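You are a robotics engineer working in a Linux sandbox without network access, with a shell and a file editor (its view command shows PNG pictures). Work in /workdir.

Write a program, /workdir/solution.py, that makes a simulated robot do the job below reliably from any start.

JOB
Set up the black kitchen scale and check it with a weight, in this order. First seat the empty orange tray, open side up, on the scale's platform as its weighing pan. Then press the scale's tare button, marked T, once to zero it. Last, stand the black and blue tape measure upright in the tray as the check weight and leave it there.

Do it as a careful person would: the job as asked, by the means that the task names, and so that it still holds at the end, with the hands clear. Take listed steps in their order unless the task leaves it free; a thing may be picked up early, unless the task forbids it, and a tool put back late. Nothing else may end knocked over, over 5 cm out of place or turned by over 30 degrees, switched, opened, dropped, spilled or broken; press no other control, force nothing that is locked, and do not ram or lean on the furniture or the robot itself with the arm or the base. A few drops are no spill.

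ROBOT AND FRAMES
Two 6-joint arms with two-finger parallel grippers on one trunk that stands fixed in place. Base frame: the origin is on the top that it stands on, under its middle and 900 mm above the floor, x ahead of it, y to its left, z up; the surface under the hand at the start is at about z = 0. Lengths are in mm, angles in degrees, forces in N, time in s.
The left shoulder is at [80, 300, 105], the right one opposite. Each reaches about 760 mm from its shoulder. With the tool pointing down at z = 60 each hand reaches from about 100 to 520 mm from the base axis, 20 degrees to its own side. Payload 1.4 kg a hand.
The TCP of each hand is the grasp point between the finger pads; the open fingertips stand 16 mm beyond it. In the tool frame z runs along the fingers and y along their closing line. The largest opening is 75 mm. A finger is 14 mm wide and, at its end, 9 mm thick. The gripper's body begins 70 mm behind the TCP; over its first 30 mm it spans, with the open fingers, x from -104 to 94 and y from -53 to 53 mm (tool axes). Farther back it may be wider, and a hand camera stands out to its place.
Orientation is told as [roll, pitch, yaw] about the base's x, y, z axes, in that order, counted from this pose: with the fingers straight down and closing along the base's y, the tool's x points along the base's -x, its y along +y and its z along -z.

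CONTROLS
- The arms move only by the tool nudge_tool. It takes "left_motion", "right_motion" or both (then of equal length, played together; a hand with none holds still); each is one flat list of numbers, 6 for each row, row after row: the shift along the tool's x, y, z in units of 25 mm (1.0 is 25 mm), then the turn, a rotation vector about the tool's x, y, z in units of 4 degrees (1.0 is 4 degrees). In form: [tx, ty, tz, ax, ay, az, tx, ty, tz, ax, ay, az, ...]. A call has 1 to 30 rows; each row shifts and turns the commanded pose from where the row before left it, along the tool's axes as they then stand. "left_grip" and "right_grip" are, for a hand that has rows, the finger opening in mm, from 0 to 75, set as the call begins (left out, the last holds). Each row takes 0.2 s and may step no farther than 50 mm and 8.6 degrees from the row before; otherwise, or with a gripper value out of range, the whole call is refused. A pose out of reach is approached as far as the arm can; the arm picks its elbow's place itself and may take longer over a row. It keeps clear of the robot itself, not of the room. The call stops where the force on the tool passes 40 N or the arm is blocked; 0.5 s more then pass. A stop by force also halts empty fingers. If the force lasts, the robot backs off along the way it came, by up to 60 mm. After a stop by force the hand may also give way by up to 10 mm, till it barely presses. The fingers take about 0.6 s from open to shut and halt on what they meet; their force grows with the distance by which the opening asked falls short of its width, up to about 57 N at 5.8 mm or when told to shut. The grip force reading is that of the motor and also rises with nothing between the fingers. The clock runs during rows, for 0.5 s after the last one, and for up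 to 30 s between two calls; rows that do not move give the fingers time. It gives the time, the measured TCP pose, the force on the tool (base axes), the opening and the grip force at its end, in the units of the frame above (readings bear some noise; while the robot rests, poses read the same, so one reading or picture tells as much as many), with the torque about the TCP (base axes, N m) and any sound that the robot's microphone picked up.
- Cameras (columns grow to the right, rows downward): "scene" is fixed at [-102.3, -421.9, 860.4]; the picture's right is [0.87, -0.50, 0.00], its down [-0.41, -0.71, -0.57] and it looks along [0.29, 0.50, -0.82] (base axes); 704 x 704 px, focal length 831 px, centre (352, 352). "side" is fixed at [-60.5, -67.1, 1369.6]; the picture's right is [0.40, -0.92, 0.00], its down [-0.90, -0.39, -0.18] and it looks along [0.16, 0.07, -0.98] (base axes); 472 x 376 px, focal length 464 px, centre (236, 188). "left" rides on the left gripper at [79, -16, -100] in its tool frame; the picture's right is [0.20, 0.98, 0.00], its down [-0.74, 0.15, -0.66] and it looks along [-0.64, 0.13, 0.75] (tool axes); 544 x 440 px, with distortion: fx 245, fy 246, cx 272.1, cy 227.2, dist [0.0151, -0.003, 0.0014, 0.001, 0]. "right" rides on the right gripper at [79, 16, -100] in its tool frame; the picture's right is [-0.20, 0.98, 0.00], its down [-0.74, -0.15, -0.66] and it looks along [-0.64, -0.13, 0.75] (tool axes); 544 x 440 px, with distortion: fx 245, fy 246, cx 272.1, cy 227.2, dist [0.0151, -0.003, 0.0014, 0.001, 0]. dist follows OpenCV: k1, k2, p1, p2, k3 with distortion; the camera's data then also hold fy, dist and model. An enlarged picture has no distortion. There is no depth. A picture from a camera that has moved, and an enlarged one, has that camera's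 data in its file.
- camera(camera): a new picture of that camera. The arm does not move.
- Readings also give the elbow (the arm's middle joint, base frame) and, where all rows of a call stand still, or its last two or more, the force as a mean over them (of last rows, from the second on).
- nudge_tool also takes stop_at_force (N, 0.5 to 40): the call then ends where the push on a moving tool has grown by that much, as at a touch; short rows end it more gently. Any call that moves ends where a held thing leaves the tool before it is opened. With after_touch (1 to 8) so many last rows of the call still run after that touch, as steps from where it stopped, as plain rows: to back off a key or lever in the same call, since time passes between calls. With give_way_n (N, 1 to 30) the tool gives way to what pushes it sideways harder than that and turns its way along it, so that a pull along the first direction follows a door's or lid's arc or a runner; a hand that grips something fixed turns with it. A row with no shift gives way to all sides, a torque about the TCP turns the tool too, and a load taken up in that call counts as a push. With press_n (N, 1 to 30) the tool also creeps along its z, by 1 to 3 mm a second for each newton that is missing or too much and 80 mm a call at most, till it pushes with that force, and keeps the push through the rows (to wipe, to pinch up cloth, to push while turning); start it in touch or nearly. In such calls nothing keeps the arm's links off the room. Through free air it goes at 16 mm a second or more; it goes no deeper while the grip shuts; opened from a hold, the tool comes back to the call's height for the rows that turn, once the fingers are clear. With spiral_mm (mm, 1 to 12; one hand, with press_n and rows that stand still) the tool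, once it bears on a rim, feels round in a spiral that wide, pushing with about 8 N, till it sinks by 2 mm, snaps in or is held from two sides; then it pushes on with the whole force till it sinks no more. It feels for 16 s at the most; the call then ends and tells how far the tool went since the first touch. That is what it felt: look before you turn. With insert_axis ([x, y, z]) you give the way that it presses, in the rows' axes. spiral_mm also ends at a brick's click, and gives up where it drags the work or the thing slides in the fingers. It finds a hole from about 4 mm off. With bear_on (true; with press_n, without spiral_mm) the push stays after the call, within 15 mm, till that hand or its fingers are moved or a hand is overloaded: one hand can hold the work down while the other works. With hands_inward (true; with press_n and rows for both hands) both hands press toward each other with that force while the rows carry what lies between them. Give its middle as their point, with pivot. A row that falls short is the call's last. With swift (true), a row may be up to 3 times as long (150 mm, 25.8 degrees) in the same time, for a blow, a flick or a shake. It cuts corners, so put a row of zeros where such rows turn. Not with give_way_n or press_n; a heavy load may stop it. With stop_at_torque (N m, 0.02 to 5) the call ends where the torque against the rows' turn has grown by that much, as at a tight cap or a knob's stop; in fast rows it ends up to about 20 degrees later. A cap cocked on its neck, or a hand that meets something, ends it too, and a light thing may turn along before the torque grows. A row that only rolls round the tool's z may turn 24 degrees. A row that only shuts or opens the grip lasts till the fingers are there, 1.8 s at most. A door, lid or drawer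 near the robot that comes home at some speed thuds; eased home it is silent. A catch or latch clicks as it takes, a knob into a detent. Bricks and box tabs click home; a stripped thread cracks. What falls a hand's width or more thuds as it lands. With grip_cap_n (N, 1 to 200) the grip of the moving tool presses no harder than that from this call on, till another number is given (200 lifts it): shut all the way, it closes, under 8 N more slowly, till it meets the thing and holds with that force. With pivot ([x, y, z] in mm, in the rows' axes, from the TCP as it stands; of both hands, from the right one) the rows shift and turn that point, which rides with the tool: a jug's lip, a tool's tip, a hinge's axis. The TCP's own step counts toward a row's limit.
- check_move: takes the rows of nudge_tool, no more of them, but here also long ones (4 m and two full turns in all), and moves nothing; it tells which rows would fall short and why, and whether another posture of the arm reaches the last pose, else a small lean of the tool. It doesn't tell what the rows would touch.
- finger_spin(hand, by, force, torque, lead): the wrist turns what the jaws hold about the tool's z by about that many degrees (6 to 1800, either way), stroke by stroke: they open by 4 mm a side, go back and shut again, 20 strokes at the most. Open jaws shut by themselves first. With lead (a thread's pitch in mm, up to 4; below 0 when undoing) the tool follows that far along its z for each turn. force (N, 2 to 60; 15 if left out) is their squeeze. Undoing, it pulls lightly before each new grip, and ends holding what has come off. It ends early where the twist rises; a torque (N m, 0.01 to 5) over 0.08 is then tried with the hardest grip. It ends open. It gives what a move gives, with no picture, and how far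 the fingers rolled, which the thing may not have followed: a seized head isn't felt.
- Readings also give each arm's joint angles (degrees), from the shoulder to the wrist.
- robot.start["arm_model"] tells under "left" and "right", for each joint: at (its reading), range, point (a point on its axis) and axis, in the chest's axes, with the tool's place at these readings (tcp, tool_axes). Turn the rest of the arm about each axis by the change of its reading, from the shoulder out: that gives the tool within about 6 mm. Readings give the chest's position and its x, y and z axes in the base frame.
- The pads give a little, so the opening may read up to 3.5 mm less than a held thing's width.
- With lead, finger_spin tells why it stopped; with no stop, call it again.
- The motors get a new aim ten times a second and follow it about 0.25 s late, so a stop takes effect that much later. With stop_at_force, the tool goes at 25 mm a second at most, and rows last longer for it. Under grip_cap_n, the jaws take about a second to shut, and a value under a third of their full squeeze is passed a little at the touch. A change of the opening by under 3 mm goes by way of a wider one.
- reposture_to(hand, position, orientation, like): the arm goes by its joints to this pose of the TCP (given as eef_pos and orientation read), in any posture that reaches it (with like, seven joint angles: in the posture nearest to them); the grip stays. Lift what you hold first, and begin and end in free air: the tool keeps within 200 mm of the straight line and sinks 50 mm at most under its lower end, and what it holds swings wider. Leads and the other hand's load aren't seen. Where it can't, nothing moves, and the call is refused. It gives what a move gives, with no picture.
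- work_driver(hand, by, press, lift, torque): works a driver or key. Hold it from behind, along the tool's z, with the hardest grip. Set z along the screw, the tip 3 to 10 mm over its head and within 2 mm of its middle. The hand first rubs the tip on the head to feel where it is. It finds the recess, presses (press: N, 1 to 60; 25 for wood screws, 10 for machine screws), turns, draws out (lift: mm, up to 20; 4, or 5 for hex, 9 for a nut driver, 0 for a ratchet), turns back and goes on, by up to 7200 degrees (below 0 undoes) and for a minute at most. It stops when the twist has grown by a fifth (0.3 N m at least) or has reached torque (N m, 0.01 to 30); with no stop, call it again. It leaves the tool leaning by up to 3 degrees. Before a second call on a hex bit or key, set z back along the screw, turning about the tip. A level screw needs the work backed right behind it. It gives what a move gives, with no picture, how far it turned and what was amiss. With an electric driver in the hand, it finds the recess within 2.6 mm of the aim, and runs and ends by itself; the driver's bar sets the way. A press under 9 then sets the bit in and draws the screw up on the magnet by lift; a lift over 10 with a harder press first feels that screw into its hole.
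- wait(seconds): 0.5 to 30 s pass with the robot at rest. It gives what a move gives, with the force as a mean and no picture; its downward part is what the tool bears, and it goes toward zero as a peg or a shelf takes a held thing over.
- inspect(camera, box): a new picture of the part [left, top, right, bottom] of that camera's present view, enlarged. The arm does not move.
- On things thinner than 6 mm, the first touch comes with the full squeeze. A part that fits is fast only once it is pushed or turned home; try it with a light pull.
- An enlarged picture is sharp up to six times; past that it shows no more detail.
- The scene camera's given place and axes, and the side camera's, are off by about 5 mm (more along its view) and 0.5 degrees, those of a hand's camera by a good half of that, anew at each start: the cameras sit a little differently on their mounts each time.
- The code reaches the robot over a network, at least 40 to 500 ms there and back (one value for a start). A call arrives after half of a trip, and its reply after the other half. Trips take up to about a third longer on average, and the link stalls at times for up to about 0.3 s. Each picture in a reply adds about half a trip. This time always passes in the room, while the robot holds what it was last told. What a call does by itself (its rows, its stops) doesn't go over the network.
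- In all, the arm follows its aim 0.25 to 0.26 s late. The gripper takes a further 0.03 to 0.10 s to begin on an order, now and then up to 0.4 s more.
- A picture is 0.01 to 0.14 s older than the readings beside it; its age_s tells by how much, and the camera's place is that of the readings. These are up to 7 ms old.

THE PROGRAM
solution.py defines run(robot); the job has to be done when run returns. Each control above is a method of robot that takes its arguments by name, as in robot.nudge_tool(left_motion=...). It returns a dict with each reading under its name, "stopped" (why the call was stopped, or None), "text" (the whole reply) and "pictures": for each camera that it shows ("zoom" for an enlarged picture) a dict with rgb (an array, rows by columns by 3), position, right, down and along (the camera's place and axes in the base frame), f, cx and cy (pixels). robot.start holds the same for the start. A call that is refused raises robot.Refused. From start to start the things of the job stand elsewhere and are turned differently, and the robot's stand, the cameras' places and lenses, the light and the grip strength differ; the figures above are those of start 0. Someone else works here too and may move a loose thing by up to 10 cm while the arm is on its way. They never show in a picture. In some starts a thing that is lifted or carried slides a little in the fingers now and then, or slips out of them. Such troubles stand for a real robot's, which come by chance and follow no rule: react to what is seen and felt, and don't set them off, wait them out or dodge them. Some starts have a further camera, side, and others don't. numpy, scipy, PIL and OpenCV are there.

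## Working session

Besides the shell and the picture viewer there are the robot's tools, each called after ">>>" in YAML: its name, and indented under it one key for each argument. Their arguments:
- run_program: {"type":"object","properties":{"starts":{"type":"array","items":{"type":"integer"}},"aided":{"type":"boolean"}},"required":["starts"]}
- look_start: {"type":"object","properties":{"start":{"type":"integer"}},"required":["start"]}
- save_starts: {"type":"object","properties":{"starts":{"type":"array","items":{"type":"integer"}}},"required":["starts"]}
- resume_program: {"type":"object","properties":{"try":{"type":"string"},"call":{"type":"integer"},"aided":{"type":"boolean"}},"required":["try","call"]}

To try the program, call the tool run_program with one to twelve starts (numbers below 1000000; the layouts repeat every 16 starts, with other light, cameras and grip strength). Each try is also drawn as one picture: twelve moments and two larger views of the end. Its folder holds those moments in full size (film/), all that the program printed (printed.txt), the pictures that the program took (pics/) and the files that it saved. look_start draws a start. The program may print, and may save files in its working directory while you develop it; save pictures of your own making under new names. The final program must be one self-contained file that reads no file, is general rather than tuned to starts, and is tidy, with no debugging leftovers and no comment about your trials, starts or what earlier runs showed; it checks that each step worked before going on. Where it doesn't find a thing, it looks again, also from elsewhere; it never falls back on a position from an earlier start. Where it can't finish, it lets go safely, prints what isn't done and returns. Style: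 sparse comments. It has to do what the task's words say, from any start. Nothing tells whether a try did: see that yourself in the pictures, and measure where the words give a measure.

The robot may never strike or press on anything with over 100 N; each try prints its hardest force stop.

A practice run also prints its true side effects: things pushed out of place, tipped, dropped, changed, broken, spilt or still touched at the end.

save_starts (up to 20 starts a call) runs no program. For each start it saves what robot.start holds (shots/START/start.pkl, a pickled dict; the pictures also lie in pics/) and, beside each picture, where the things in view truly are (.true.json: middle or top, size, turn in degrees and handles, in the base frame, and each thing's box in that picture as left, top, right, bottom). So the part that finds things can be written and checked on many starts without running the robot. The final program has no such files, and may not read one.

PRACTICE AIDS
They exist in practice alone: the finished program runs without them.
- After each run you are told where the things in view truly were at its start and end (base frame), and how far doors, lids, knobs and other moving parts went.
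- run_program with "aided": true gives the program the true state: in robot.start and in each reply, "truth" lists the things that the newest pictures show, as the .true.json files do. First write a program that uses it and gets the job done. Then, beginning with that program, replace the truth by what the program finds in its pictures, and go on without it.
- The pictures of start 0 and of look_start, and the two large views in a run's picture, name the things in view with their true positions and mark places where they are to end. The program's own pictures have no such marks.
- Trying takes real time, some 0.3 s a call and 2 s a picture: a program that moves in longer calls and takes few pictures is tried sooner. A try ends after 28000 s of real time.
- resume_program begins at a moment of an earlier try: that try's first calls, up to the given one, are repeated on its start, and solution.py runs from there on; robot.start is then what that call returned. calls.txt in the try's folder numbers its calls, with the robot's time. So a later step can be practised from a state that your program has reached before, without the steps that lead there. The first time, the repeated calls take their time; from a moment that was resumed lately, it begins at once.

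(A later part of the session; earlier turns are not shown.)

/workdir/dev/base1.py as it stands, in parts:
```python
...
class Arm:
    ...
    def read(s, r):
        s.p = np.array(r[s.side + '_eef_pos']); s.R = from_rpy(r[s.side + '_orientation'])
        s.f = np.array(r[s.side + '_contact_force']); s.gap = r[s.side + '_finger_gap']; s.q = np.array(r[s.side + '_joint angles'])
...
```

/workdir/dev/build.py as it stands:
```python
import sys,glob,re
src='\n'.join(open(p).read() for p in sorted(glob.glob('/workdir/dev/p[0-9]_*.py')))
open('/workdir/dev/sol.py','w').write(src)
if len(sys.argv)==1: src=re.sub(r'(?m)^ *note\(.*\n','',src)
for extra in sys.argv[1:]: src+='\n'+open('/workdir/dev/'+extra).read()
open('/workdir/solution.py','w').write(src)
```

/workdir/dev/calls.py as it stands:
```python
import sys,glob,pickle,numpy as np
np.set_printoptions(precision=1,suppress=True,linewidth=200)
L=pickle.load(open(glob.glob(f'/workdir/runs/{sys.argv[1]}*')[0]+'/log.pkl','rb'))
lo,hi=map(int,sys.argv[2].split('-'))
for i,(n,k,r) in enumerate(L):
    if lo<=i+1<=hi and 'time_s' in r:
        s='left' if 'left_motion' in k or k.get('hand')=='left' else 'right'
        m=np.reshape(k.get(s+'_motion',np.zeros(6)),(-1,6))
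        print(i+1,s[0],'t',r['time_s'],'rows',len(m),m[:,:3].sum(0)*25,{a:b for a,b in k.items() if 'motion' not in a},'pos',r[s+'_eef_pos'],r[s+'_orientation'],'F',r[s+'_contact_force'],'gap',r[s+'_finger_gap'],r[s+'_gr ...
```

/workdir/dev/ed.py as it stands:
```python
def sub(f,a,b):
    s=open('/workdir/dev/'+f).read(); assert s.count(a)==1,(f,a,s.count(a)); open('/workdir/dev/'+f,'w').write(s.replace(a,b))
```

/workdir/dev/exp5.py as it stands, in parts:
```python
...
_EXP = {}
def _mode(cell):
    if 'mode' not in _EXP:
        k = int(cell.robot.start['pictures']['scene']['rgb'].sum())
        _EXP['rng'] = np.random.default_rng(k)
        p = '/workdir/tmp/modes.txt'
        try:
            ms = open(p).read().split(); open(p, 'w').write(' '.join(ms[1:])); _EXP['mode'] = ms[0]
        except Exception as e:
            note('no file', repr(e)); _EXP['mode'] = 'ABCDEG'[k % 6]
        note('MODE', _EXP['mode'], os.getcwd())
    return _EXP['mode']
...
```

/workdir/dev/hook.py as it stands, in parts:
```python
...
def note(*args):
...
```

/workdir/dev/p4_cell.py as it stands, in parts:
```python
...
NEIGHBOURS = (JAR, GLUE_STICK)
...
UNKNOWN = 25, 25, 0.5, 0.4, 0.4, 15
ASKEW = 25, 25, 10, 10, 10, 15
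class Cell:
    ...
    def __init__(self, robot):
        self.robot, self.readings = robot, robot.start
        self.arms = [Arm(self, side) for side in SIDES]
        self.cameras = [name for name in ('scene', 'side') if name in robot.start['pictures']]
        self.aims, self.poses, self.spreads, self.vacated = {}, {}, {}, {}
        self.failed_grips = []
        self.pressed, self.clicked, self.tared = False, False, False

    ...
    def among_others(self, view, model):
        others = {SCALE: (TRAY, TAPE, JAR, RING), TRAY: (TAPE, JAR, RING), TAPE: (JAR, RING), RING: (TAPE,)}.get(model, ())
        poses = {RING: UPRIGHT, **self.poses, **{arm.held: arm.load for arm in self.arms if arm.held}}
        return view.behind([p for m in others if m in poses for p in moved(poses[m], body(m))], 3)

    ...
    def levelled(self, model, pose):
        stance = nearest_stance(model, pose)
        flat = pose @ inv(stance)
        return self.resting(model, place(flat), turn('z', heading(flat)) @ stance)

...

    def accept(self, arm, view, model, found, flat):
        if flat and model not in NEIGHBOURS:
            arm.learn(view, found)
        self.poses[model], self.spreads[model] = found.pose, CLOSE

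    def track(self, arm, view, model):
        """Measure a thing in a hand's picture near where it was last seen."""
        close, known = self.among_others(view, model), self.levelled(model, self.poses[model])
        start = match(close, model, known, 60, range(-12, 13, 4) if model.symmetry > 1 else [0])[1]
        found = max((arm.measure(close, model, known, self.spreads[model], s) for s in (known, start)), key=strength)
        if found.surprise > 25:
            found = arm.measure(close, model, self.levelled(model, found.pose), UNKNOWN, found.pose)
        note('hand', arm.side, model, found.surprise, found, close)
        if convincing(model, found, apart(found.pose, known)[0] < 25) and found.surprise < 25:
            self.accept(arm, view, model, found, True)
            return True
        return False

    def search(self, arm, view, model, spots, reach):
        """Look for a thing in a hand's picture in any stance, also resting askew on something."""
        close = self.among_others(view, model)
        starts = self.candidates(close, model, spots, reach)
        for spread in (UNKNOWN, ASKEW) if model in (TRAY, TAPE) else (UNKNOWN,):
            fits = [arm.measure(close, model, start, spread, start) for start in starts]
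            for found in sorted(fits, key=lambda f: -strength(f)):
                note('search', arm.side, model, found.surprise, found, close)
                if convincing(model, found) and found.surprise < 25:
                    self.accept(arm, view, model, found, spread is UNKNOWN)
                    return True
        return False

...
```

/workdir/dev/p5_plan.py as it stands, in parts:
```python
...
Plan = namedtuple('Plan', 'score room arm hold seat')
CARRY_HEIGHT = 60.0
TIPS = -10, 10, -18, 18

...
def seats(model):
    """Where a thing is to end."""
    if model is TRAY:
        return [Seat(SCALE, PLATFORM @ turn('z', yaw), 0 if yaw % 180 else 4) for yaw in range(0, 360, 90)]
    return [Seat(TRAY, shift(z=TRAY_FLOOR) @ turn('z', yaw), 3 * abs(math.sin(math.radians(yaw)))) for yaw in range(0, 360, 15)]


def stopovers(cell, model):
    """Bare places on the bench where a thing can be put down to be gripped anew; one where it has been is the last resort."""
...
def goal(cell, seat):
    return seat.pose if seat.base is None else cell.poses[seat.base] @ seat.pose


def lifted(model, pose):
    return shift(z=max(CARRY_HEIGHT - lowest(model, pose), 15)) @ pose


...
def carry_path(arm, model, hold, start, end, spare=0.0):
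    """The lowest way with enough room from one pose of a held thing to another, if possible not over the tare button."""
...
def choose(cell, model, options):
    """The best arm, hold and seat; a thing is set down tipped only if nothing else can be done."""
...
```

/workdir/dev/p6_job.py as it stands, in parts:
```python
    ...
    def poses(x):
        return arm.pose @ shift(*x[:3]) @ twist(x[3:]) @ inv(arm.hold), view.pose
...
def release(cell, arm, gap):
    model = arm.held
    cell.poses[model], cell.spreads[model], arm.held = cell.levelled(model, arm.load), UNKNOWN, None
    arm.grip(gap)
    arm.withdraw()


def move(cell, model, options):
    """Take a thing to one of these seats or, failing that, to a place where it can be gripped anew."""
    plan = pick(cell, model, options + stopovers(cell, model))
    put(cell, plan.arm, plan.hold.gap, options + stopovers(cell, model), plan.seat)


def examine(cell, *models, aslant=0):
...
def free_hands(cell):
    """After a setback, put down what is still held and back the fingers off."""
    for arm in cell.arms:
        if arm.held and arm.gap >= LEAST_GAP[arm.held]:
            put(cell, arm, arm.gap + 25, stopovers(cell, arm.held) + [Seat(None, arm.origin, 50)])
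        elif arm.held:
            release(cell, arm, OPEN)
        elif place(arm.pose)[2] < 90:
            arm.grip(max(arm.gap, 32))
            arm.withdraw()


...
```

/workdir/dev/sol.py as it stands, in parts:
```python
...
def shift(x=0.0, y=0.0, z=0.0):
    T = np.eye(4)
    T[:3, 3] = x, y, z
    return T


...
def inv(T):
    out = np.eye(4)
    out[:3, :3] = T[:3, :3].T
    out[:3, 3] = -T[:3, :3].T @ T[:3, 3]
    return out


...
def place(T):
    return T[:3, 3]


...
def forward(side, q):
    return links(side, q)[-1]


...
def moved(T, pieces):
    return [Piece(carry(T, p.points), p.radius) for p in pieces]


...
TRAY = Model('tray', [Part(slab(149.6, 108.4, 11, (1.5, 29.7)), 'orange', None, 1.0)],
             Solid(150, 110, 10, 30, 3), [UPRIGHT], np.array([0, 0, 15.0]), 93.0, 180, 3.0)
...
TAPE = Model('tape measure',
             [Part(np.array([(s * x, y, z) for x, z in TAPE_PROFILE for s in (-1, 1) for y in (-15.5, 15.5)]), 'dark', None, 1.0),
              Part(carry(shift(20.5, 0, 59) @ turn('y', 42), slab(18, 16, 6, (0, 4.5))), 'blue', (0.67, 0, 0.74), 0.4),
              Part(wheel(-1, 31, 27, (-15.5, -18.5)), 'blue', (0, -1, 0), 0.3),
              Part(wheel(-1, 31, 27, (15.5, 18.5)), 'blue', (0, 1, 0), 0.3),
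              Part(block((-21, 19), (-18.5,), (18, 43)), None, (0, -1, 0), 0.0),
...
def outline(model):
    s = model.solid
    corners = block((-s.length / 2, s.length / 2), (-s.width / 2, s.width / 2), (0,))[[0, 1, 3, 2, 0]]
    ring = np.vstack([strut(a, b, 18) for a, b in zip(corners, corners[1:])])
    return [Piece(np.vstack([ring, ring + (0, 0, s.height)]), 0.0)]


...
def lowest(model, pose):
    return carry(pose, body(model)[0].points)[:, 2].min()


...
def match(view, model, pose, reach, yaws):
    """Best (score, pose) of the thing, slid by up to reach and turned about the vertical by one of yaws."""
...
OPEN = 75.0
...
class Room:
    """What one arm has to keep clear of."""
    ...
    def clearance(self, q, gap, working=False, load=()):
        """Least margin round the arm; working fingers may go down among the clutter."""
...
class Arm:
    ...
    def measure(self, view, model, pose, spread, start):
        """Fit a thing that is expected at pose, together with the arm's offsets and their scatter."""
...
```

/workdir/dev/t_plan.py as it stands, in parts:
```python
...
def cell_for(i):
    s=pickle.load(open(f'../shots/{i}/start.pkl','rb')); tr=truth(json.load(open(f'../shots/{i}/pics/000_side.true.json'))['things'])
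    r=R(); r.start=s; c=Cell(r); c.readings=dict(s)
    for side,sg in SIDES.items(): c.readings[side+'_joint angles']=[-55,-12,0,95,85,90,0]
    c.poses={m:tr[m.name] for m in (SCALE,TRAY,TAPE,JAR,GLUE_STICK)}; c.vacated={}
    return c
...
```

```bash
cd /workdir/dev; python3 calls.py 021_start161 74-77; python3 calls.py 021_start167 60-62; python3 calls.py 019_start129 88-90; python3 calls.py 021_start161 87-97; python3 calls.py 021_start167 23-33;  grep -E '^\[(25|29)\]' ../runs/021_start167/notes.txt | cut -c1-160
```

```text
74 r t 182.6 rows 4 [0. 0. 0.] {'right_grip': 0.0} pos [85.5, -87.1, 41.2] [0.4, -35.0, 144.9] F [0.2, 0.4, -0.6] gap 31.5 56.1 
75 r t 184.5 rows 5 [-34.5  -0.5 -49. ] {} pos [85.1, -87.9, 98.9] [1.4, -34.5, 144.4] F [-0.7, -0.1, -4.6] gap 31.5 54.7 
76 r t 189.1 rows 6 [ -17.9 -101.   -50. ] {} pos [168.0, -29.9, 150.5] [1.0, -34.6, 112.8] F [1.0, 0.8, 1.7] gap 0.0 40.1 stopped in row 6 (right hand): the held thing left the tool; the commanded pose is now the measured one
77 r t 191.2 rows 4 [0. 0. 0.] {'right_grip': 75.0} pos [168.2, -29.9, 150.4] [1.0, -34.6, 112.8] F [0.1, -0.5, 1.0] gap 75.0 0.1 
60 r t 138.9 rows 4 [0. 0. 0.] {'right_grip': 0.0} pos [-2.8, -542.9, 46.9] [0.5, -18.2, 166.1] F [0.7, 2.1, -0.9] gap 31.3 58.0 
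61 r t 140.6 rows 5 [-18.8  -0.2 -57.3] {} pos [-4.2, -542.9, 104.8] [0.6, -18.2, 165.8] F [0.0, -0.6, -1.8] gap 0.0 44.8 
62 r t 142.4 rows 4 [0. 0. 0.] {'right_grip': 75.0} pos [-4.5, -542.7, 105.1] [0.6, -18.2, 166.0] F [0.4, 0.1, -0.1] gap 75.1 0.1 
88 l t 198.7 rows 4 [0. 0. 0.] {'left_grip': 0.0} pos [219.0, 51.4, 46.6] [-4.1, -30.0, -40.7] F [-0.6, 1.6, 1.2] gap 31.4 56.0 
89 l t 201.3 rows 6 [-29.   -3.4 -52.3] {} pos [218.5, 50.4, 105.7] [-4.4, -30.3, -40.8] F [0.6, 1.5, -0.8] gap 0.0 42.9 stopped in row 6 (left hand): the held thing left the tool; the commanded pose is now the measured one
90 l t 203.1 rows 4 [0. 0. 0.] {'left_grip': 75.0} pos [218.5, 50.5, 105.7] [-4.5, -30.3, -40.8] F [-0.2, 0.5, 0.7] gap 75.0 0.1 
87 r t 221.4 rows 4 [0. 0. 0.] {'right_grip': 0.0} pos [112.8, -61.8, 42.2] [0.0, -33.4, 126.8] F [0.4, 0.0, 3.5] gap 31.6 55.8 
88 r t 223.6 rows 6 [-32.9   0.3 -50.4] {} pos [110.5, -65.6, 98.1] [0.4, -32.6, 126.6] F [-0.8, -1.3, -5.2] gap 31.6 56.3 
89 r t 227.2 rows 7 [ -44.5 -128.9  -37.8] {} pos [223.9, -7.2, 155.3] [-0.3, -32.3, 89.6] F [-0.8, -0.7, -3.1] gap 31.6 56.4 
90 r t 229.6 rows 7 [ -55.3 -127.9   38.1] {} pos [367.4, 22.8, 155.2] [-1.0, -33.0, 52.1] F [-4.6, -3.6, -5.3] gap 31.6 55.9 
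91 r t 232.0 rows 7 [-48.3 -90.1  98.1] {} pos [495.6, 6.4, 104.6] [-1.9, -33.6, 15.3] F [-7.0, -5.5, -5.5] gap 31.7 55.9 
93 r t 234.7 rows 3 [ 9.2  7.7 25. ] {} pos [501.2, 12.6, 79.2] [-1.8, -34.1, 15.7] F [2.5, 1.8, -0.5] gap 31.6 55.6 
94 r t 236.5 rows 4 [3.7 2.8 3.4] {} pos [501.7, 16.0, 75.0] [-2.1, -34.6, 16.3] F [0.8, -0.4, -0.2] gap 31.6 55.6 
95 r t 238.3 rows 4 [ 4.9 -0.7  2.6] {} pos [504.4, 17.1, 73.5] [-1.8, -35.9, 16.4] F [3.7, 3.6, 3.7] gap 31.6 55.2 
96 r t 241.1 rows 4 [0. 0. 0.] {'right_grip': 68.0} pos [505.3, 16.7, 74.2] [-1.9, -36.0, 16.3] F [-0.1, 0.0, -0.7] gap 67.6 0.0 
97 r t 243.1 rows 5 [ -0.2  -0.6 -50.4] {} pos [474.9, 10.4, 111.9] [-1.5, -35.0, 16.5] F [5.1, 3.1, 0.8] gap 67.6 0.0 
23 r t 54.0 rows 4 [0. 0. 0.] {'right_grip': 0.0} pos [192.4, -437.2, 29.2] [0.2, -6.4, 3.4] F [1.6, -1.3, 1.6] gap 1.9 58.2 
24 r t 55.7 rows 5 [ -7.6  -0.8 -58.6] {} pos [195.0, -439.5, 88.3] [0.0, -6.7, 3.2] F [-0.5, 2.5, -2.4] gap 1.9 58.1 
26 r t 60.7 rows 6 [-81.8  20.1  13.2] {} pos [278.2, -433.3, 84.5] [-2.7, -6.8, -27.2] F [-1.8, -0.3, -0.9] gap 1.9 57.9 
27 r t 62.7 rows 6 [-61.9  60.2   9.3] {} pos [367.9, -428.1, 79.4] [-4.2, -9.5, -58.7] F [-4.9, 1.6, -2.2] gap 1.9 58.0 
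28 r t 64.6 rows 6 [-18.7  78.3   1. ] {} pos [449.3, -424.1, 77.1] [-4.1, -11.5, -89.6] F [-4.7, 1.8, -2.3] gap 1.9 57.6 
30 r t 67.6 rows 2 [-1.1 -6.  18.5] {} pos [441.6, -427.8, 57.6] [-3.3, -12.0, -89.6] F [6.2, -0.9, -0.1] gap 1.9 57.6 
31 r t 69.1 rows 4 [-0.1  0.5  5.1] {} pos [442.5, -429.3, 54.2] [-2.8, -12.2, -89.8] F [2.9, 0.9, -0.4] gap 1.9 58.0 
32 r t 70.6 rows 4 [ 0.9 -0.3  4.9] {} pos [442.8, -429.1, 47.9] [-2.3, -12.3, -89.6] F [3.7, -0.7, 0.7] gap 1.9 58.1 
33 r t 72.0 rows 4 [ 0.8 -0.7  4.7] {} pos [442.6, -426.7, 45.2] [-2.1, -11.2, -89.8] F [4.7, -1.5, 5.6] gap 1.9 58.5 
[25]    true ed tray [191, -389, 75] -177 1 ale pan [498, -430, 18] -90  measure [-10, -550, 33] 166 1
[25] held right tray [ 0.8  0.1  0.5 -0.9  0.1 -0.1] gap 1.9 sup 0.99 len 299/0 at [ 188.4 -387.    59.1] yaw 2.6 lean 0.6
[29]    true ed tray [502, -425, 62] 90 2 ale pan [498, -430, 18] -90  measure [-10, -550, 33] 166 1
[29] held right tray [ 0.3  1.6 -0.9  0.5  0.5  0.1] gap 1.9 sup 0.99 len 305/0 at [ 496.6 -436.4   60. ] yaw -91.4 lean 0.9
[29] hand right scale 1.50 sup 0.76 len 194/84 at [ 480.3 -435.     0. ] yaw -1.0 lean 0.0
```

```bash
cd /workdir/dev; cat t_plan.py; cat > e.py <<'E'
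from ed import sub
sub('p4_cell.py',"        self.failed_grips = []\n","        self.failed_grips, self.fallen = [], set()\n")
sub('p4_cell.py','''    def accept(self, arm, view, model, found, flat):
        if flat and model not in NEIGHBOURS:
''','''    def accept(self, arm, view, model, found):
        if model not in self.fallen and model not in NEIGHBOURS:
''')
sub('p4_cell.py','''        """Measure a thing in a hand's picture near where it was last seen."""
        close, known = self.among_others(view, model), self.levelled(model, self.poses[model])
        start = match(close, model, known, 60, range(-12, 13, 4) if model.symmetry > 1 else [0])[1]
        found = max((arm.measure(close, model, known, self.spreads[model], s) for s in (known, start)), key=strength)
''','''        """Measure a thing in a hand's picture near where it was last seen; one that has fallen may rest askew."""
        close, known, spread = self.among_others(view, model), self.poses[model], ASKEW
        if model not in self.fallen:
            known, spread = self.levelled(model, known), self.spreads[model]
        start = match(close, model, known, 60, range(-12, 13, 4) if model.symmetry > 1 else [0])[1]
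        found = max((arm.measure(close, model, known, spread, s) for s in (known, start)), key=strength)
''')
sub('p4_cell.py',"        if found.surprise > 25:\n            found = arm.measure","        if found.surprise > 25 and model not in self.fallen:\n            found = arm.measure")
sub('p4_cell.py',"self.accept(arm, view, model, found, True)","self.accept(arm, view, model, found)")
sub('p4_cell.py',"for spread in (UNKNOWN, ASKEW) if model in (TRAY, TAPE) else (UNKNOWN,):","for spread in [UNKNOWN] * (model not in self.fallen) + [ASKEW] * (model in (TRAY, TAPE)):")
sub('p4_cell.py',"""                    self.accept(arm, view, model, found, spread is UNKNOWN)
""","""                    if spread is ASKEW:
                        self.fallen.add(model)
                    self.accept(arm, view, model, found)
""")
sub('p6_job.py',"""options + stopovers(cell, model), plan.seat)
""","""options + stopovers(cell, model), plan.seat)
    cell.fallen.discard(model)
""")
sub('p6_job.py',"""        elif arm.held:
            release(cell, arm, OPEN)
""","""        elif arm.held:
            cell.fallen |= {arm.held} & {TRAY}
            release(cell, arm, OPEN)
""")
sub('p5_plan.py',"CARRY_HEIGHT = 60.0\n","CARRY_HEIGHT, LEAST_LIFT = 60.0, {TRAY: 25.0, TAPE: 58.0}\n")
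sub('p5_plan.py',"lowest(model, pose), 15))","lowest(model, pose), LEAST_LIFT[model]))")
E
python3 e.py; python3 build.py hook.py exp5.py
```

```text
import sol,sys
from vis import *
sol.note=lambda *a:None
class R:
    pass
def cell_for(i):
    s=pickle.load(open(f'../shots/{i}/start.pkl','rb')); tr=truth(json.load(open(f'../shots/{i}/pics/000_side.true.json'))['things'])
    r=R(); r.start=s; c=Cell(r); c.readings=dict(s)
    for side,sg in SIDES.items(): c.readings[side+'_joint angles']=[-55,-12,0,95,85,90,0]
    c.poses={m:tr[m.name] for m in (SCALE,TRAY,TAPE,JAR,GLUE_STICK)}; c.vacated={}
    return c
def show(a): return f'{a.arm.side} {a.score:.0f} {a.room:.0f} hold {place(a.hold.pose)} yaw {heading(a.hold.pose @ DOWN):.0f} tilt {np.degrees(np.arcsin(-a.hold.pose[2, 0])):.0f} seat {place(a.seat.pose)} {heading(a.seat.pose):.0f} {lean(a.seat.pose):.0f}'
if __name__=='__main__':
  for i in range(16):
    c=cell_for(i); line=f'{i}'; t0=time.time()
    for m in (TRAY,TAPE):
        try: p=choose(c,m,seats(m)+stopovers(c,m)); line+=' | '+show(p); c.vacated[m]=c.poses[m]; c.poses[m]=goal(c,p.seat)
        except Setback as e: line+=' | FAIL'
    a,q=viewpoint(c,SCALE); b,T=press_pose(c); line+=f' | view {a.side[0]} {heading(forward(a.side,q)@DOWN):.0f} {180-lean(forward(a.side,q)):.0f} press {b.side[0]} {heading(T@DOWN):.0f} {180-lean(T):.0f}'
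    print(line,f'{time.time()-t0:.1f}s')
```

```bash
cd /workdir/dev; cat > e.py <<'E'
from ed import sub
sub('p5_plan.py',"CARRY_HEIGHT, LEAST_LIFT = 60.0, {TRAY: 25.0, TAPE: 58.0}\n","CARRY_HEIGHT = 60.0\n")
sub('p5_plan.py',"    return shift(z=max(CARRY_HEIGHT - lowest(model, pose), LEAST_LIFT[model])) @ pose","""    \"\"\"Where a carry begins or ends; the tape measure has to clear the tray's rim as well.\"\"\"
    return shift(z=CARRY_HEIGHT - (lowest(model, pose) if model is TRAY else 0)) @ pose""")
E
python3 e.py; python3 build.py hook.py exp5.py; cat > t_b.py <<'E'
from t_plan import *
for i in map(int,sys.argv[1:]):
    c=cell_for(i); line=f'{i}'
    for m in (TRAY,TAPE):
        try:
            p=choose(c,m,seats(m)+stopovers(c,m))
            path=carry_path(p.arm,m,p.hold.pose,lifted(m,c.poses[m]),lifted(m,goal(c,p.seat)))
            room=Room(p.arm,c.poses,m); load=moved(inv(p.hold.pose),outline(m))
            zs=[lowest(m,forward(p.arm.side,q)@inv(p.hold.pose)) for q in path]
            line+=f' | {p.arm.side} {p.score:.0f} seat {place(p.seat.pose)} zmax {max(zs):.0f} margin {min(room.clearance(q,30,load=load) for q in path):.0f}'
            c.vacated[m]=c.poses[m]; c.poses[m]=goal(c,p.seat)
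        except Setback as e: line+=' | FAIL'
    print(line,flush=True)
E
(python3 t_b.py 0 1 2 3 4 5 6 7 > /workdir/tmp/o1 &  python3 t_b.py 8 9 10 11 12 13 14 15 > /workdir/tmp/o2; wait); cat /workdir/tmp/o1 /workdir/tmp/o2
```

```text
0 | left 25 seat [14.5  0.  18. ] zmax 60 margin 12 | left 35 seat [0. 0. 3.] zmax 81 margin 29
1 | left 23 seat [14.5  0.  18. ] zmax 60 margin 12 | right 31 seat [0. 0. 3.] zmax 81 margin 29
2 | left 23 seat [14.5  0.  18. ] zmax 60 margin 12 | right 25 seat [0. 0. 3.] zmax 81 margin 28
3 | left 25 seat [14.5  0.  18. ] zmax 60 margin 12 | left 35 seat [0. 0. 3.] zmax 81 margin 29
4 | left 25 seat [14.5  0.  18. ] zmax 60 margin 12 | left 33 seat [0. 0. 3.] zmax 130 margin 17
5 | left 25 seat [14.5  0.  18. ] zmax 60 margin 12 | left 17 seat [0. 0. 3.] zmax 130 margin 9
6 | left 25 seat [14.5  0.  18. ] zmax 60 margin 12 | left 29 seat [0. 0. 3.] zmax 81 margin 29
7 | right 25 seat [14.5  0.  18. ] zmax 60 margin 12 | right 36 seat [0. 0. 3.] zmax 81 margin 29
8 | left 25 seat [14.5  0.  18. ] zmax 60 margin 12 | left 27 seat [0. 0. 3.] zmax 81 margin 28
9 | left 23 seat [14.5  0.  18. ] zmax 60 margin 12 | right 10 seat [240.  59.   0.] zmax 60 margin 28
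10 | left 25 seat [14.5  0.  18. ] zmax 60 margin 12 | left 35 seat [0. 0. 3.] zmax 81 margin 29
11 | left 25 seat [14.5  0.  18. ] zmax 60 margin 12 | left 10 seat [0. 0. 3.] zmax 81 margin 29
12 | left 25 seat [14.5  0.  18. ] zmax 60 margin 12 | left 31 seat [0. 0. 3.] zmax 81 margin 29
13 | left 25 seat [14.5  0.  18. ] zmax 60 margin 12 | left 32 seat [0. 0. 3.] zmax 81 margin 28
14 | left 25 seat [14.5  0.  18. ] zmax 60 margin 12 | right 15 seat [0. 0. 3.] zmax 81 margin 23
15 | left 23 seat [14.5  0.  18. ] zmax 60 margin 12 | left 25 seat [0. 0. 3.] zmax 81 margin 29
```

```bash
cd /workdir/dev; cat > e.py <<'E'
from ed import sub
sub('exp5.py',"""        p = '/workdir/tmp/modes.txt'
        try:
            ms = open(p).read().split(); open(p, 'w').write(' '.join(ms[1:])); _EXP['mode'] = ms[0]
        except Exception as e:
            note('no file', repr(e)); _EXP['mode'] = 'ABCDEG'[k % 6]
""","""        _EXP['mode'] = dict(m.split(':') for m in open('/workdir/tmp/modes.txt').read().split()).get(os.getcwd().split('start')[-1], '')
""")
E
python3 e.py; python3 build.py hook.py exp5.py; echo "171:BG 176:B 179:b 183:B 180:B 190:b" > /workdir/tmp/modes.txt
```

```text
(no output)
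```

>>> run_program:
  starts: [171,176,179,183,180,190]
  aided: true

```text
start 171: the program ran to its end; ended at 125 s after 56 calls; force stops 0; side effects: parts tray was dropped, not set down; picture: runs/022_start171/film.png
truly, at the start (base frame, mm): printed tray middle [240.0, 159.0, 15.0], turned 0.0 degrees; kitchen scale pan top [498.0, 120.0, 18.0], turned -90.0 degrees; kitchen scale tare button middle [394.0, 65.0, 19.0], slid to -0.0 (shut 0.0, open 2.0); tape measure middle [83.0, -7.0, 33.0], turned -84.0 degrees; dryer heat dial middle [432.0, 350.0, 57.0], turned to 0.0 degrees (shut 0.0, open 180.0); failed print middle [370.0, 353.0, 9.0], turned -90.0 degrees; scorched coaster middle [350.0, 265.0, 3.0], turned -82.0 degrees; cleaning cloth middle [298.0, -272.0, 1.0]; sponge middle [510.0, 248.0, 16.0]; glue stick cap middle [230.0, 280.0, 79.0], turned -90.0 degrees; glass cleaner bottle middle [480.0, -320.0, 112.0], turned 110.0 degrees; glue stick middle [230.0, 280.0, 39.0], turned -90.0 degrees; dryer start button middle [435.0, 480.0, 53.0], slid to -0.0 (shut 0.0, open 2.0); glass cleaner bottle trigger middle [490.0, -349.0, 180.0], turned to -0.0 degrees (shut 0.0, open 20.0); spool dryer middle [559.0, 410.0, 46.0], turned -90.0 degrees; printed cube middle [270.0, -135.0, 10.0], turned 95.0 degrees
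truly, at the end (base frame, mm): printed tray middle [240.0, 159.0, 15.0], turned 0.0 degrees; kitchen scale pan top [498.0, 120.0, 18.0], turned -90.0 degrees; kitchen scale tare button middle [394.0, 65.0, 19.0], slid to -0.0 (shut 0.0, open 2.0); tape measure middle [83.0, -7.0, 33.0], turned -84.0 degrees; pair of laser goggles middle [299.0, 464.0, 25.0], turned -86.0 degrees; glue stick cap middle [230.0, 280.0, 79.0], turned -90.0 degrees; clip lever middle [201.0, 337.0, 10.0], turned to -0.0 degrees (shut 0.0, open 35.0); binder clip middle [201.0, 334.0, 5.0], turned 10.0 degrees; plywood coaster middle [225.0, 580.0, 3.0], turned -87.0 degrees; glue stick middle [230.0, 280.0, 39.0], turned -90.0 degrees; failed print middle [370.0, 353.0, 9.0], turned -90.0 degrees; dryer start button middle [435.0, 480.0, 53.0], slid to -0.0 (shut 0.0, open 2.0); clip lever middle [387.0, 549.0, 10.0], turned to -0.0 degrees (shut 0.0, open 35.0); binder clip middle [384.0, 547.0, 5.0], turned -60.0 degrees; dryer heat dial middle [432.0, 350.0, 57.0], turned to 0.0 degrees (shut 0.0, open 180.0); engraver mains cord middle [322.0, 661.0, 21.0]
truly, parts that move: kitchen scale tare button slides from 0 (shut) to 2 (open) mm: -0 at the start, -0 to -0 on the way, -0 at the end; dryer heat dial turns from 0 (shut) to 180 (open) degrees: 0 at the start, 0 to 0 on the way, 0 at the end; dryer start button slides from 0 (shut) to 2 (open) mm: -0 at the start, -0 to -0 on the way, -0 at the end; glass cleaner bottle trigger turns from 0 (shut) to 20 (open) degrees: -0 at the start, -0 to -0 on the way, -0 at the end; clip lever turns from 0 (shut) to 35 (open) degrees: -0 at the start, -0 to -0 on the way, -0 at the end; clip lever turns from 0 (shut) to 35 (open) degrees: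 -0 at the start, -0 to -0 on the way, -0 at the end; clip lever turns from 0 (shut) to 35 (open) degrees: -0 at the start, -0 to -0 on the way, -0 at the end
Setback: the left hand cannot get there.
Setback: no place found to put the tray down.
Setback: no place found to put the tray down.
Setback: no place found to put the tray down.
Setback: no place found to put the tray down.
Setback: no place found to put the tray down.
Not done: the tray is not seated on the platform; the scale is not zeroed; the tape measure does not stand in the tray.

start 176: the program ran to its end; ended at 210 s after 88 calls; force stops 0; side effects: none; picture: runs/022_start176/film.png
truly, at the start (base frame, mm): printed tray middle [219.0, 134.0, 15.0], turned 7.0 degrees; kitchen scale pan top [498.0, 70.0, 18.0], turned -90.0 degrees; kitchen scale tare button middle [394.0, 15.0, 19.0], slid to -0.0 (shut 0.0, open 2.0); tape measure middle [60.0, -126.0, 33.0], turned 47.0 degrees; dryer heat dial middle [432.0, 300.0, 57.0], turned to 0.0 degrees (shut 0.0, open 180.0); failed print middle [370.0, 303.0, 9.0], turned -90.0 degrees; printed knob middle [350.0, -175.0, 13.0], turned 132.0 degrees; printed block middle [450.0, -250.0, 18.0], turned -90.0 degrees; printed cup middle [450.0, -150.0, 38.0], turned -90.0 degrees; scorched coaster middle [350.0, 215.0, 3.0], turned -82.0 degrees; dryer start button middle [435.0, 430.0, 53.0], slid to -0.0 (shut 0.0, open 2.0); printed cube middle [270.0, -185.0, 10.0], turned 95.0 degrees; glass cleaner bottle middle [480.0, -370.0, 112.0], turned 110.0 degrees; sponge middle [510.0, 198.0, 16.0]; glue stick cap middle [230.0, 230.0, 79.0], turned -90.0 degrees; spool dryer middle [559.0, 360.0, 46.0], turned -90.0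 degrees
truly, at the end (base frame, mm): printed tray middle [499.0, 72.0, 33.0], turned -90.0 degrees; kitchen scale pan top [498.0, 70.0, 18.0], turned -90.0 degrees; kitchen scale tare button middle [394.0, 15.0, 19.0], slid to -0.0 (shut 0.0, open 2.0); tape measure middle [503.0, 73.0, 55.0], turned 165.0 degrees; pair of laser goggles middle [299.0, 414.0, 25.0], turned -86.0 degrees; plywood coaster middle [225.0, 530.0, 3.0], turned -87.0 degrees; clip lever middle [201.0, 287.0, 10.0], turned to -0.0 degrees (shut 0.0, open 35.0); glue stick cap middle [230.0, 230.0, 79.0], turned -90.0 degrees; cleaning cloth middle [298.0, -322.0, 1.0]; engraver mains cord middle [322.0, 611.0, 21.0]; glue stick middle [230.0, 230.0, 39.0], turned -90.0 degrees; glass cleaner bottle trigger middle [490.0, -399.0, 180.0], turned to -0.0 degrees (shut 0.0, open 20.0); failed print middle [370.0, 303.0, 9.0], turned -90.0 degrees; glass cleaner bottle middle [480.0, -370.0, 112.0], turned 110.0 degrees; dryer heat dial middle [432.0, 300.0, 57.0], turned to 0.0 degrees (shut 0.0, open 180.0); printed cube middle [210.0, -185.0, 10.0], turned 58.0 degrees
truly, parts that move: kitchen scale tare button slides from 0 (shut) to 2 (open) mm: -0 at the start, -0 to -0 on the way, -0 at the end; dryer heat dial turns from 0 (shut) to 180 (open) degrees: 0 at the start, 0 to 0 on the way, 0 at the end; dryer start button slides from 0 (shut) to 2 (open) mm: -0 at the start, -0 to -0 on the way, -0 at the end; glass cleaner bottle trigger turns from 0 (shut) to 20 (open) degrees: -0 at the start, -0 to -0 on the way, -0 at the end; clip lever turns from 0 (shut) to 35 (open) degrees: -0 at the start, -0 to -0 on the way, -0 at the end; clip lever turns from 0 (shut) to 35 (open) degrees: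 -0 at the start, -0 to -0 on the way, -0 at the end; dryer lid turns from 0 (shut) to 100 (open) degrees: -0 at the start, -0 to -0 on the way, -0 at the end; clip lever turns from 0 (shut) to 35 (open) degrees: -0 at the start, -0 to -0 on the way, -0 at the end
Setback: the tray slipped out of the fingers.
Done.

start 179: the program ran to its end; ended at 190 s after 95 calls; force stops 0; side effects: none; picture: runs/022_start179/film.png
truly, at the start (base frame, mm): printed tray middle [240.0, 109.0, 15.0], turned 0.0 degrees; kitchen scale pan top [498.0, 70.0, 18.0], turned -90.0 degrees; kitchen scale tare button middle [394.0, 15.0, 19.0], slid to -0.0 (shut 0.0, open 2.0); tape measure middle [121.0, -117.0, 33.0], turned -158.0 degrees; dryer heat dial middle [432.0, 300.0, 57.0], turned to 0.0 degrees (shut 0.0, open 180.0); failed print middle [370.0, 303.0, 9.0], turned -90.0 degrees; printed knob middle [350.0, -175.0, 13.0], turned 132.0 degrees; printed block middle [450.0, -250.0, 18.0], turned -90.0 degrees; printed cup middle [450.0, -150.0, 38.0], turned -90.0 degrees; dryer start button middle [435.0, 430.0, 53.0], slid to -0.0 (shut 0.0, open 2.0); scorched coaster middle [350.0, 215.0, 3.0], turned -82.0 degrees; printed cube middle [270.0, -185.0, 10.0], turned 95.0 degrees; glass cleaner bottle middle [480.0, -370.0, 112.0], turned 110.0 degrees; lid middle [460.0, -50.0, 94.0], turned -90.0 degrees; glue stick cap middle [230.0, 230.0, 79.0], turned -90.0 degrees; sponge middle [510.0, 198.0, 16.0]
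truly, at the end (base frame, mm): printed tray middle [499.0, 66.0, 33.0], turned -90.0 degrees; kitchen scale pan top [498.0, 70.0, 18.0], turned -90.0 degrees; kitchen scale tare button middle [394.0, 15.0, 19.0], slid to -0.0 (shut 0.0, open 2.0); tape measure middle [505.0, 70.0, 55.0], turned -15.0 degrees; pair of laser goggles middle [299.0, 414.0, 25.0], turned -86.0 degrees; plywood coaster middle [225.0, 530.0, 3.0], turned -87.0 degrees; clip lever middle [201.0, 287.0, 10.0], turned to -0.0 degrees (shut 0.0, open 35.0); binder clip middle [201.0, 284.0, 5.0], turned 10.0 degrees; glue stick cap middle [230.0, 230.0, 79.0], turned -90.0 degrees; cleaning cloth middle [298.0, -322.0, 1.0]; clip lever middle [387.0, 499.0, 10.0], turned to -0.0 degrees (shut 0.0, open 35.0); binder clip middle [384.0, 497.0, 5.0], turned -60.0 degrees; glue stick middle [230.0, 230.0, 39.0], turned -90.0 degrees; dryer start button middle [435.0, 430.0, 53.0], slid to -0.0 (shut 0.0, open 2.0); glass cleaner bottle trigger middle [490.0, -399.0, 180.0], turned to -0.0 degrees (shut 0.0, open 20.0); failed print middle [370.0, 303.0, 9.0], turned -90.0 degrees
truly, parts that move: kitchen scale tare button slides from 0 (shut) to 2 (open) mm: -0 at the start, -0 to -0 on the way, -0 at the end; dryer heat dial turns from 0 (shut) to 180 (open) degrees: 0 at the start, 0 to 0 on the way, 0 at the end; dryer start button slides from 0 (shut) to 2 (open) mm: -0 at the start, -0 to -0 on the way, -0 at the end; glass cleaner bottle trigger turns from 0 (shut) to 20 (open) degrees: -0 at the start, -0 to -0 on the way, -0 at the end; clip lever turns from 0 (shut) to 35 (open) degrees: -0 at the start, -0 to -0 on the way, -0 at the end; clip lever turns from 0 (shut) to 35 (open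) degrees: -0 at the start, -0 to -0 on the way, -0 at the end; clip lever turns from 0 (shut) to 35 (open) degrees: -0 at the start, -0 to -0 on the way, -0 at the end; dryer lid turns from 0 (shut) to 100 (open) degrees: -0 at the start, -0 to -0 on the way, -0 at the end
Setback: the tray slipped out of the fingers.
Done.

start 183: the program ran to its end; ended at 208 s after 93 calls; force stops 0; side effects: none; picture: runs/022_start183/film.png
truly, at the start (base frame, mm): printed tray middle [212.0, -369.0, 15.0], turned -177.0 degrees; kitchen scale pan top [498.0, -430.0, 18.0], turned -90.0 degrees; kitchen scale tare button middle [394.0, -485.0, 19.0], slid to -0.0 (shut 0.0, open 2.0); tape measure middle [-10.0, -550.0, 33.0], turned 166.0 degrees; engraver start button middle [238.0, 270.0, 53.0], slid to -0.0 (shut 0.0, open 2.0); printed bracket middle [220.0, -545.0, 20.0], turned -16.0 degrees; laser head middle [441.0, 265.0, 147.0], slid to -0.0 (shut 0.0, open 310.0); engraver power switch middle [237.0, 205.0, 52.0], turned to -12.0 degrees (shut -12.0, open 12.0); printed gear middle [220.0, -475.0, 4.0], turned -90.0 degrees; sanding block middle [240.0, -620.0, 15.0], turned -10.0 degrees; printed cube middle [210.0, -685.0, 10.0], turned 58.0 degrees; printed gear middle [295.0, -490.0, 4.0], turned -53.0 degrees; printed bracket middle [325.0, -565.0, 20.0], turned 21.0 degrees; engraver gantry middle [452.0, 436.0, 117.0], slid to -0.0 (shut -80.0, open 110.0); printed cube middle [270.0, -685.0, 10.0], turned 95.0 degrees; engraver mains cord middle [322.0, 111.0, 21.0]
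truly, at the end (base frame, mm): printed tray middle [499.0, -433.0, 33.0], turned -90.0 degrees; kitchen scale pan top [498.0, -430.0, 18.0], turned -90.0 degrees; kitchen scale tare button middle [394.0, -485.0, 19.0], slid to -0.0 (shut 0.0, open 2.0); tape measure middle [503.0, -430.0, 55.0], turned 15.0 degrees; printed gear middle [220.0, -475.0, 4.0], turned -90.0 degrees; printed bracket middle [220.0, -545.0, 20.0], turned -16.0 degrees; printed gear middle [295.0, -490.0, 4.0], turned -53.0 degrees; glue stick cap middle [230.0, -270.0, 79.0], turned -90.0 degrees; sanding block middle [240.0, -620.0, 15.0], turned -10.0 degrees; engraver start button middle [238.0, 270.0, 53.0], slid to -0.0 (shut 0.0, open 2.0); printed bracket middle [325.0, -565.0, 20.0], turned 21.0 degrees; glue stick middle [230.0, -270.0, 39.0], turned -90.0 degrees; engraver gantry middle [452.0, 436.0, 117.0], slid to -0.0 (shut -80.0, open 110.0); printed cube middle [210.0, -685.0, 10.0], turned 58.0 degrees; printed cube middle [270.0, -685.0, 10.0], turned 95.0 degrees; engraver power switch middle [237.0, 205.0, 52.0], turned to -12.0 degrees (shut -12.0, open 12.0)
truly, parts that move: kitchen scale tare button slides from 0 (shut) to 2 (open) mm: -0 at the start, -0 to -0 on the way, -0 at the end; engraver start button slides from 0 (shut) to 2 (open) mm: -0 at the start, -0 to -0 on the way, -0 at the end; laser head slides from 0 (shut) to 310 (open) mm: -0 at the start, -0 to -0 on the way, -0 at the end; engraver power switch turns from -12 (shut) to 12 (open) degrees: -12 at the start, -12 to -12 on the way, -12 at the end; engraver gantry slides from -80 (shut) to 110 (open) mm: -0 at the start, -0 to -0 on the way, -0 at the end; dryer heat dial turns from 0 (shut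) to 180 (open) degrees: 0 at the start, 0 to 0 on the way, 0 at the end; clip lever turns from 0 (shut) to 35 (open) degrees: -0 at the start, -0 to -0 on the way, -0 at the end; middle left small parts cabinet drawer slides from 0 (shut) to 125 (open) mm: 0 at the start, 0 to 0 on the way, 0 at the end
Setback: the tray slipped out of the fingers.
Done.

start 180: the program ran to its end; ended at 434 s after 143 calls; force stops 0; side effects: none; picture: runs/022_start180/film.png
truly, at the start (base frame, mm): printed tray middle [190.0, 109.0, 15.0], turned 0.0 degrees; kitchen scale pan top [448.0, 70.0, 18.0], turned -90.0 degrees; kitchen scale tare button middle [344.0, 15.0, 19.0], slid to -0.0 (shut 0.0, open 2.0); tape measure middle [26.0, -139.0, 33.0], turned -18.0 degrees; dryer heat dial middle [382.0, 300.0, 57.0], turned to 0.0 degrees (shut 0.0, open 180.0); printed block middle [400.0, -250.0, 18.0], turned -90.0 degrees; printed cup middle [400.0, -150.0, 38.0], turned -90.0 degrees; failed print middle [320.0, 303.0, 9.0], turned -90.0 degrees; printed knob middle [300.0, -175.0, 13.0], turned 132.0 degrees; glass cleaner bottle middle [430.0, -370.0, 112.0], turned 110.0 degrees; dryer lid middle [533.0, 360.0, 98.0], turned to -0.0 degrees (shut 0.0, open 100.0); dryer start button middle [385.0, 430.0, 53.0], slid to -0.0 (shut 0.0, open 2.0); spool dryer middle [509.0, 360.0, 46.0], turned -90.0 degrees; sponge middle [460.0, 198.0, 16.0]; lid middle [410.0, -50.0, 94.0], turned -90.0 degrees; scorched coaster middle [300.0, 215.0, 3.0], turned -82.0 degrees
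truly, at the end (base frame, mm): printed tray middle [448.0, 72.0, 33.0], turned -90.0 degrees; kitchen scale pan top [448.0, 70.0, 18.0], turned -90.0 degrees; kitchen scale tare button middle [344.0, 15.0, 19.0], slid to -0.0 (shut 0.0, open 2.0); tape measure middle [448.0, 78.0, 55.0], turned 15.0 degrees; pair of laser goggles middle [249.0, 414.0, 25.0], turned -86.0 degrees; plywood coaster middle [175.0, 530.0, 3.0], turned -87.0 degrees; engraver mains cord middle [272.0, 611.0, 21.0]; cleaning cloth middle [248.0, -322.0, 1.0]; glass cleaner bottle trigger middle [440.0, -399.0, 180.0], turned to -0.0 degrees (shut 0.0, open 20.0); clip lever middle [151.0, 287.0, 10.0], turned to -0.0 degrees (shut 0.0, open 35.0); glue stick cap middle [180.0, 230.0, 79.0], turned -90.0 degrees; glass cleaner bottle middle [430.0, -370.0, 112.0], turned 110.0 degrees; glue stick middle [180.0, 230.0, 39.0], turned -90.0 degrees; failed print middle [320.0, 303.0, 9.0], turned -90.0 degrees; dryer heat dial middle [382.0, 300.0, 57.0], turned to 0.0 degrees (shut 0.0, open 180.0); printed cube middle [160.0, -185.0, 10.0], turned 58.0 degrees
truly, parts that move: kitchen scale tare button slides from 0 (shut) to 2 (open) mm: -0 at the start, -0 to -0 on the way, -0 at the end; dryer heat dial turns from 0 (shut) to 180 (open) degrees: 0 at the start, 0 to 0 on the way, 0 at the end; dryer lid turns from 0 (shut) to 100 (open) degrees: -0 at the start, -0 to -0 on the way, -0 at the end; dryer start button slides from 0 (shut) to 2 (open) mm: -0 at the start, -0 to -0 on the way, -0 at the end; glass cleaner bottle trigger turns from 0 (shut) to 20 (open) degrees: -0 at the start, -0 to -0 on the way, -0 at the end; clip lever turns from 0 (shut) to 35 (open) degrees: -0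 at the start, -0 to -0 on the way, -0 at the end; clip lever turns from 0 (shut) to 35 (open) degrees: -0 at the start, -0 to -0 on the way, -0 at the end; clip lever turns from 0 (shut) to 35 (open) degrees: -0 at the start, -0 to -0 on the way, -0 at the end
Setback: the tray slipped out of the fingers.
Setback: the tape measure slipped out of the fingers.
Done.

start 190: the program ran to its end; ended at 218 s after 91 calls; force stops 0; side effects: none; picture: runs/022_start190/film.png
truly, at the start (base frame, mm): printed tray middle [190.0, 59.0, 15.0], turned 0.0 degrees; kitchen scale pan top [448.0, 20.0, 18.0], turned -90.0 degrees; kitchen scale tare button middle [344.0, -35.0, 19.0], slid to -0.0 (shut 0.0, open 2.0); tape measure middle [17.0, -113.0, 33.0], turned 73.0 degrees; dryer heat dial middle [382.0, 250.0, 57.0], turned to 0.0 degrees (shut 0.0, open 180.0); printed cup middle [400.0, -200.0, 38.0], turned -90.0 degrees; dryer start button middle [385.0, 380.0, 53.0], slid to -0.0 (shut 0.0, open 2.0); lid middle [410.0, -100.0, 94.0], turned -90.0 degrees; printed block middle [400.0, -300.0, 18.0], turned -90.0 degrees; dryer lid middle [533.0, 310.0, 98.0], turned to -0.0 degrees (shut 0.0, open 100.0); printed knob middle [300.0, -225.0, 13.0], turned 132.0 degrees; spool dryer middle [509.0, 310.0, 46.0], turned -90.0 degrees; bead jar middle [410.0, -100.0, 49.0], turned -90.0 degrees; failed print middle [320.0, 253.0, 9.0], turned -90.0 degrees; bolt middle [576.0, -262.0, 119.0], turned -83.0 degrees; sponge middle [460.0, 148.0, 16.0]
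truly, at the end (base frame, mm): printed tray middle [450.0, 23.0, 33.0], turned -90.0 degrees; kitchen scale pan top [448.0, 20.0, 18.0], turned -90.0 degrees; kitchen scale tare button middle [344.0, -35.0, 19.0], slid to -0.0 (shut 0.0, open 2.0); tape measure middle [455.0, 27.0, 55.0], turned 44.0 degrees; plywood coaster middle [175.0, 480.0, 3.0], turned -87.0 degrees; pair of laser goggles middle [249.0, 364.0, 25.0], turned -86.0 degrees; engraver mains cord middle [272.0, 561.0, 21.0]; cleaning cloth middle [248.0, -372.0, 1.0]; glass cleaner bottle trigger middle [440.0, -449.0, 180.0], turned to -0.0 degrees (shut 0.0, open 20.0); binder clip middle [334.0, 447.0, 5.0], turned -60.0 degrees; glass cleaner bottle middle [430.0, -420.0, 112.0], turned 110.0 degrees; dryer start button middle [385.0, 380.0, 53.0], slid to -0.0 (shut 0.0, open 2.0); engraver plug middle [420.0, 548.0, 48.0], turned -90.0 degrees; printed cube middle [160.0, -235.0, 10.0], turned 58.0 degrees; printed cube middle [220.0, -235.0, 10.0], turned 95.0 degrees; clip lever middle [151.0, 237.0, 10.0], turned to -0.0 degrees (shut 0.0, open 35.0)
truly, parts that move: kitchen scale tare button slides from 0 (shut) to 2 (open) mm: -0 at the start, -0 to -0 on the way, -0 at the end; dryer heat dial turns from 0 (shut) to 180 (open) degrees: 0 at the start, 0 to 0 on the way, 0 at the end; dryer start button slides from 0 (shut) to 2 (open) mm: -0 at the start, -0 to -0 on the way, -0 at the end; dryer lid turns from 0 (shut) to 100 (open) degrees: -0 at the start, -0 to -0 on the way, -0 at the end; engraver power switch turns from -12 (shut) to 12 (open) degrees: -12 at the start, -12 to -12 on the way, -12 at the end; clip lever turns from 0 (shut) to 35 (open) degrees: -0 at the start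, -0 to -0 on the way, -0 at the end; clip lever turns from 0 (shut) to 35 (open) degrees: -0 at the start, -0 to -0 on the way, -0 at the end; clip lever turns from 0 (shut) to 35 (open) degrees: -0 at the start, -0 to -0 on the way, -0 at the end
Setback: the tray slipped out of the fingers.
Done.
```

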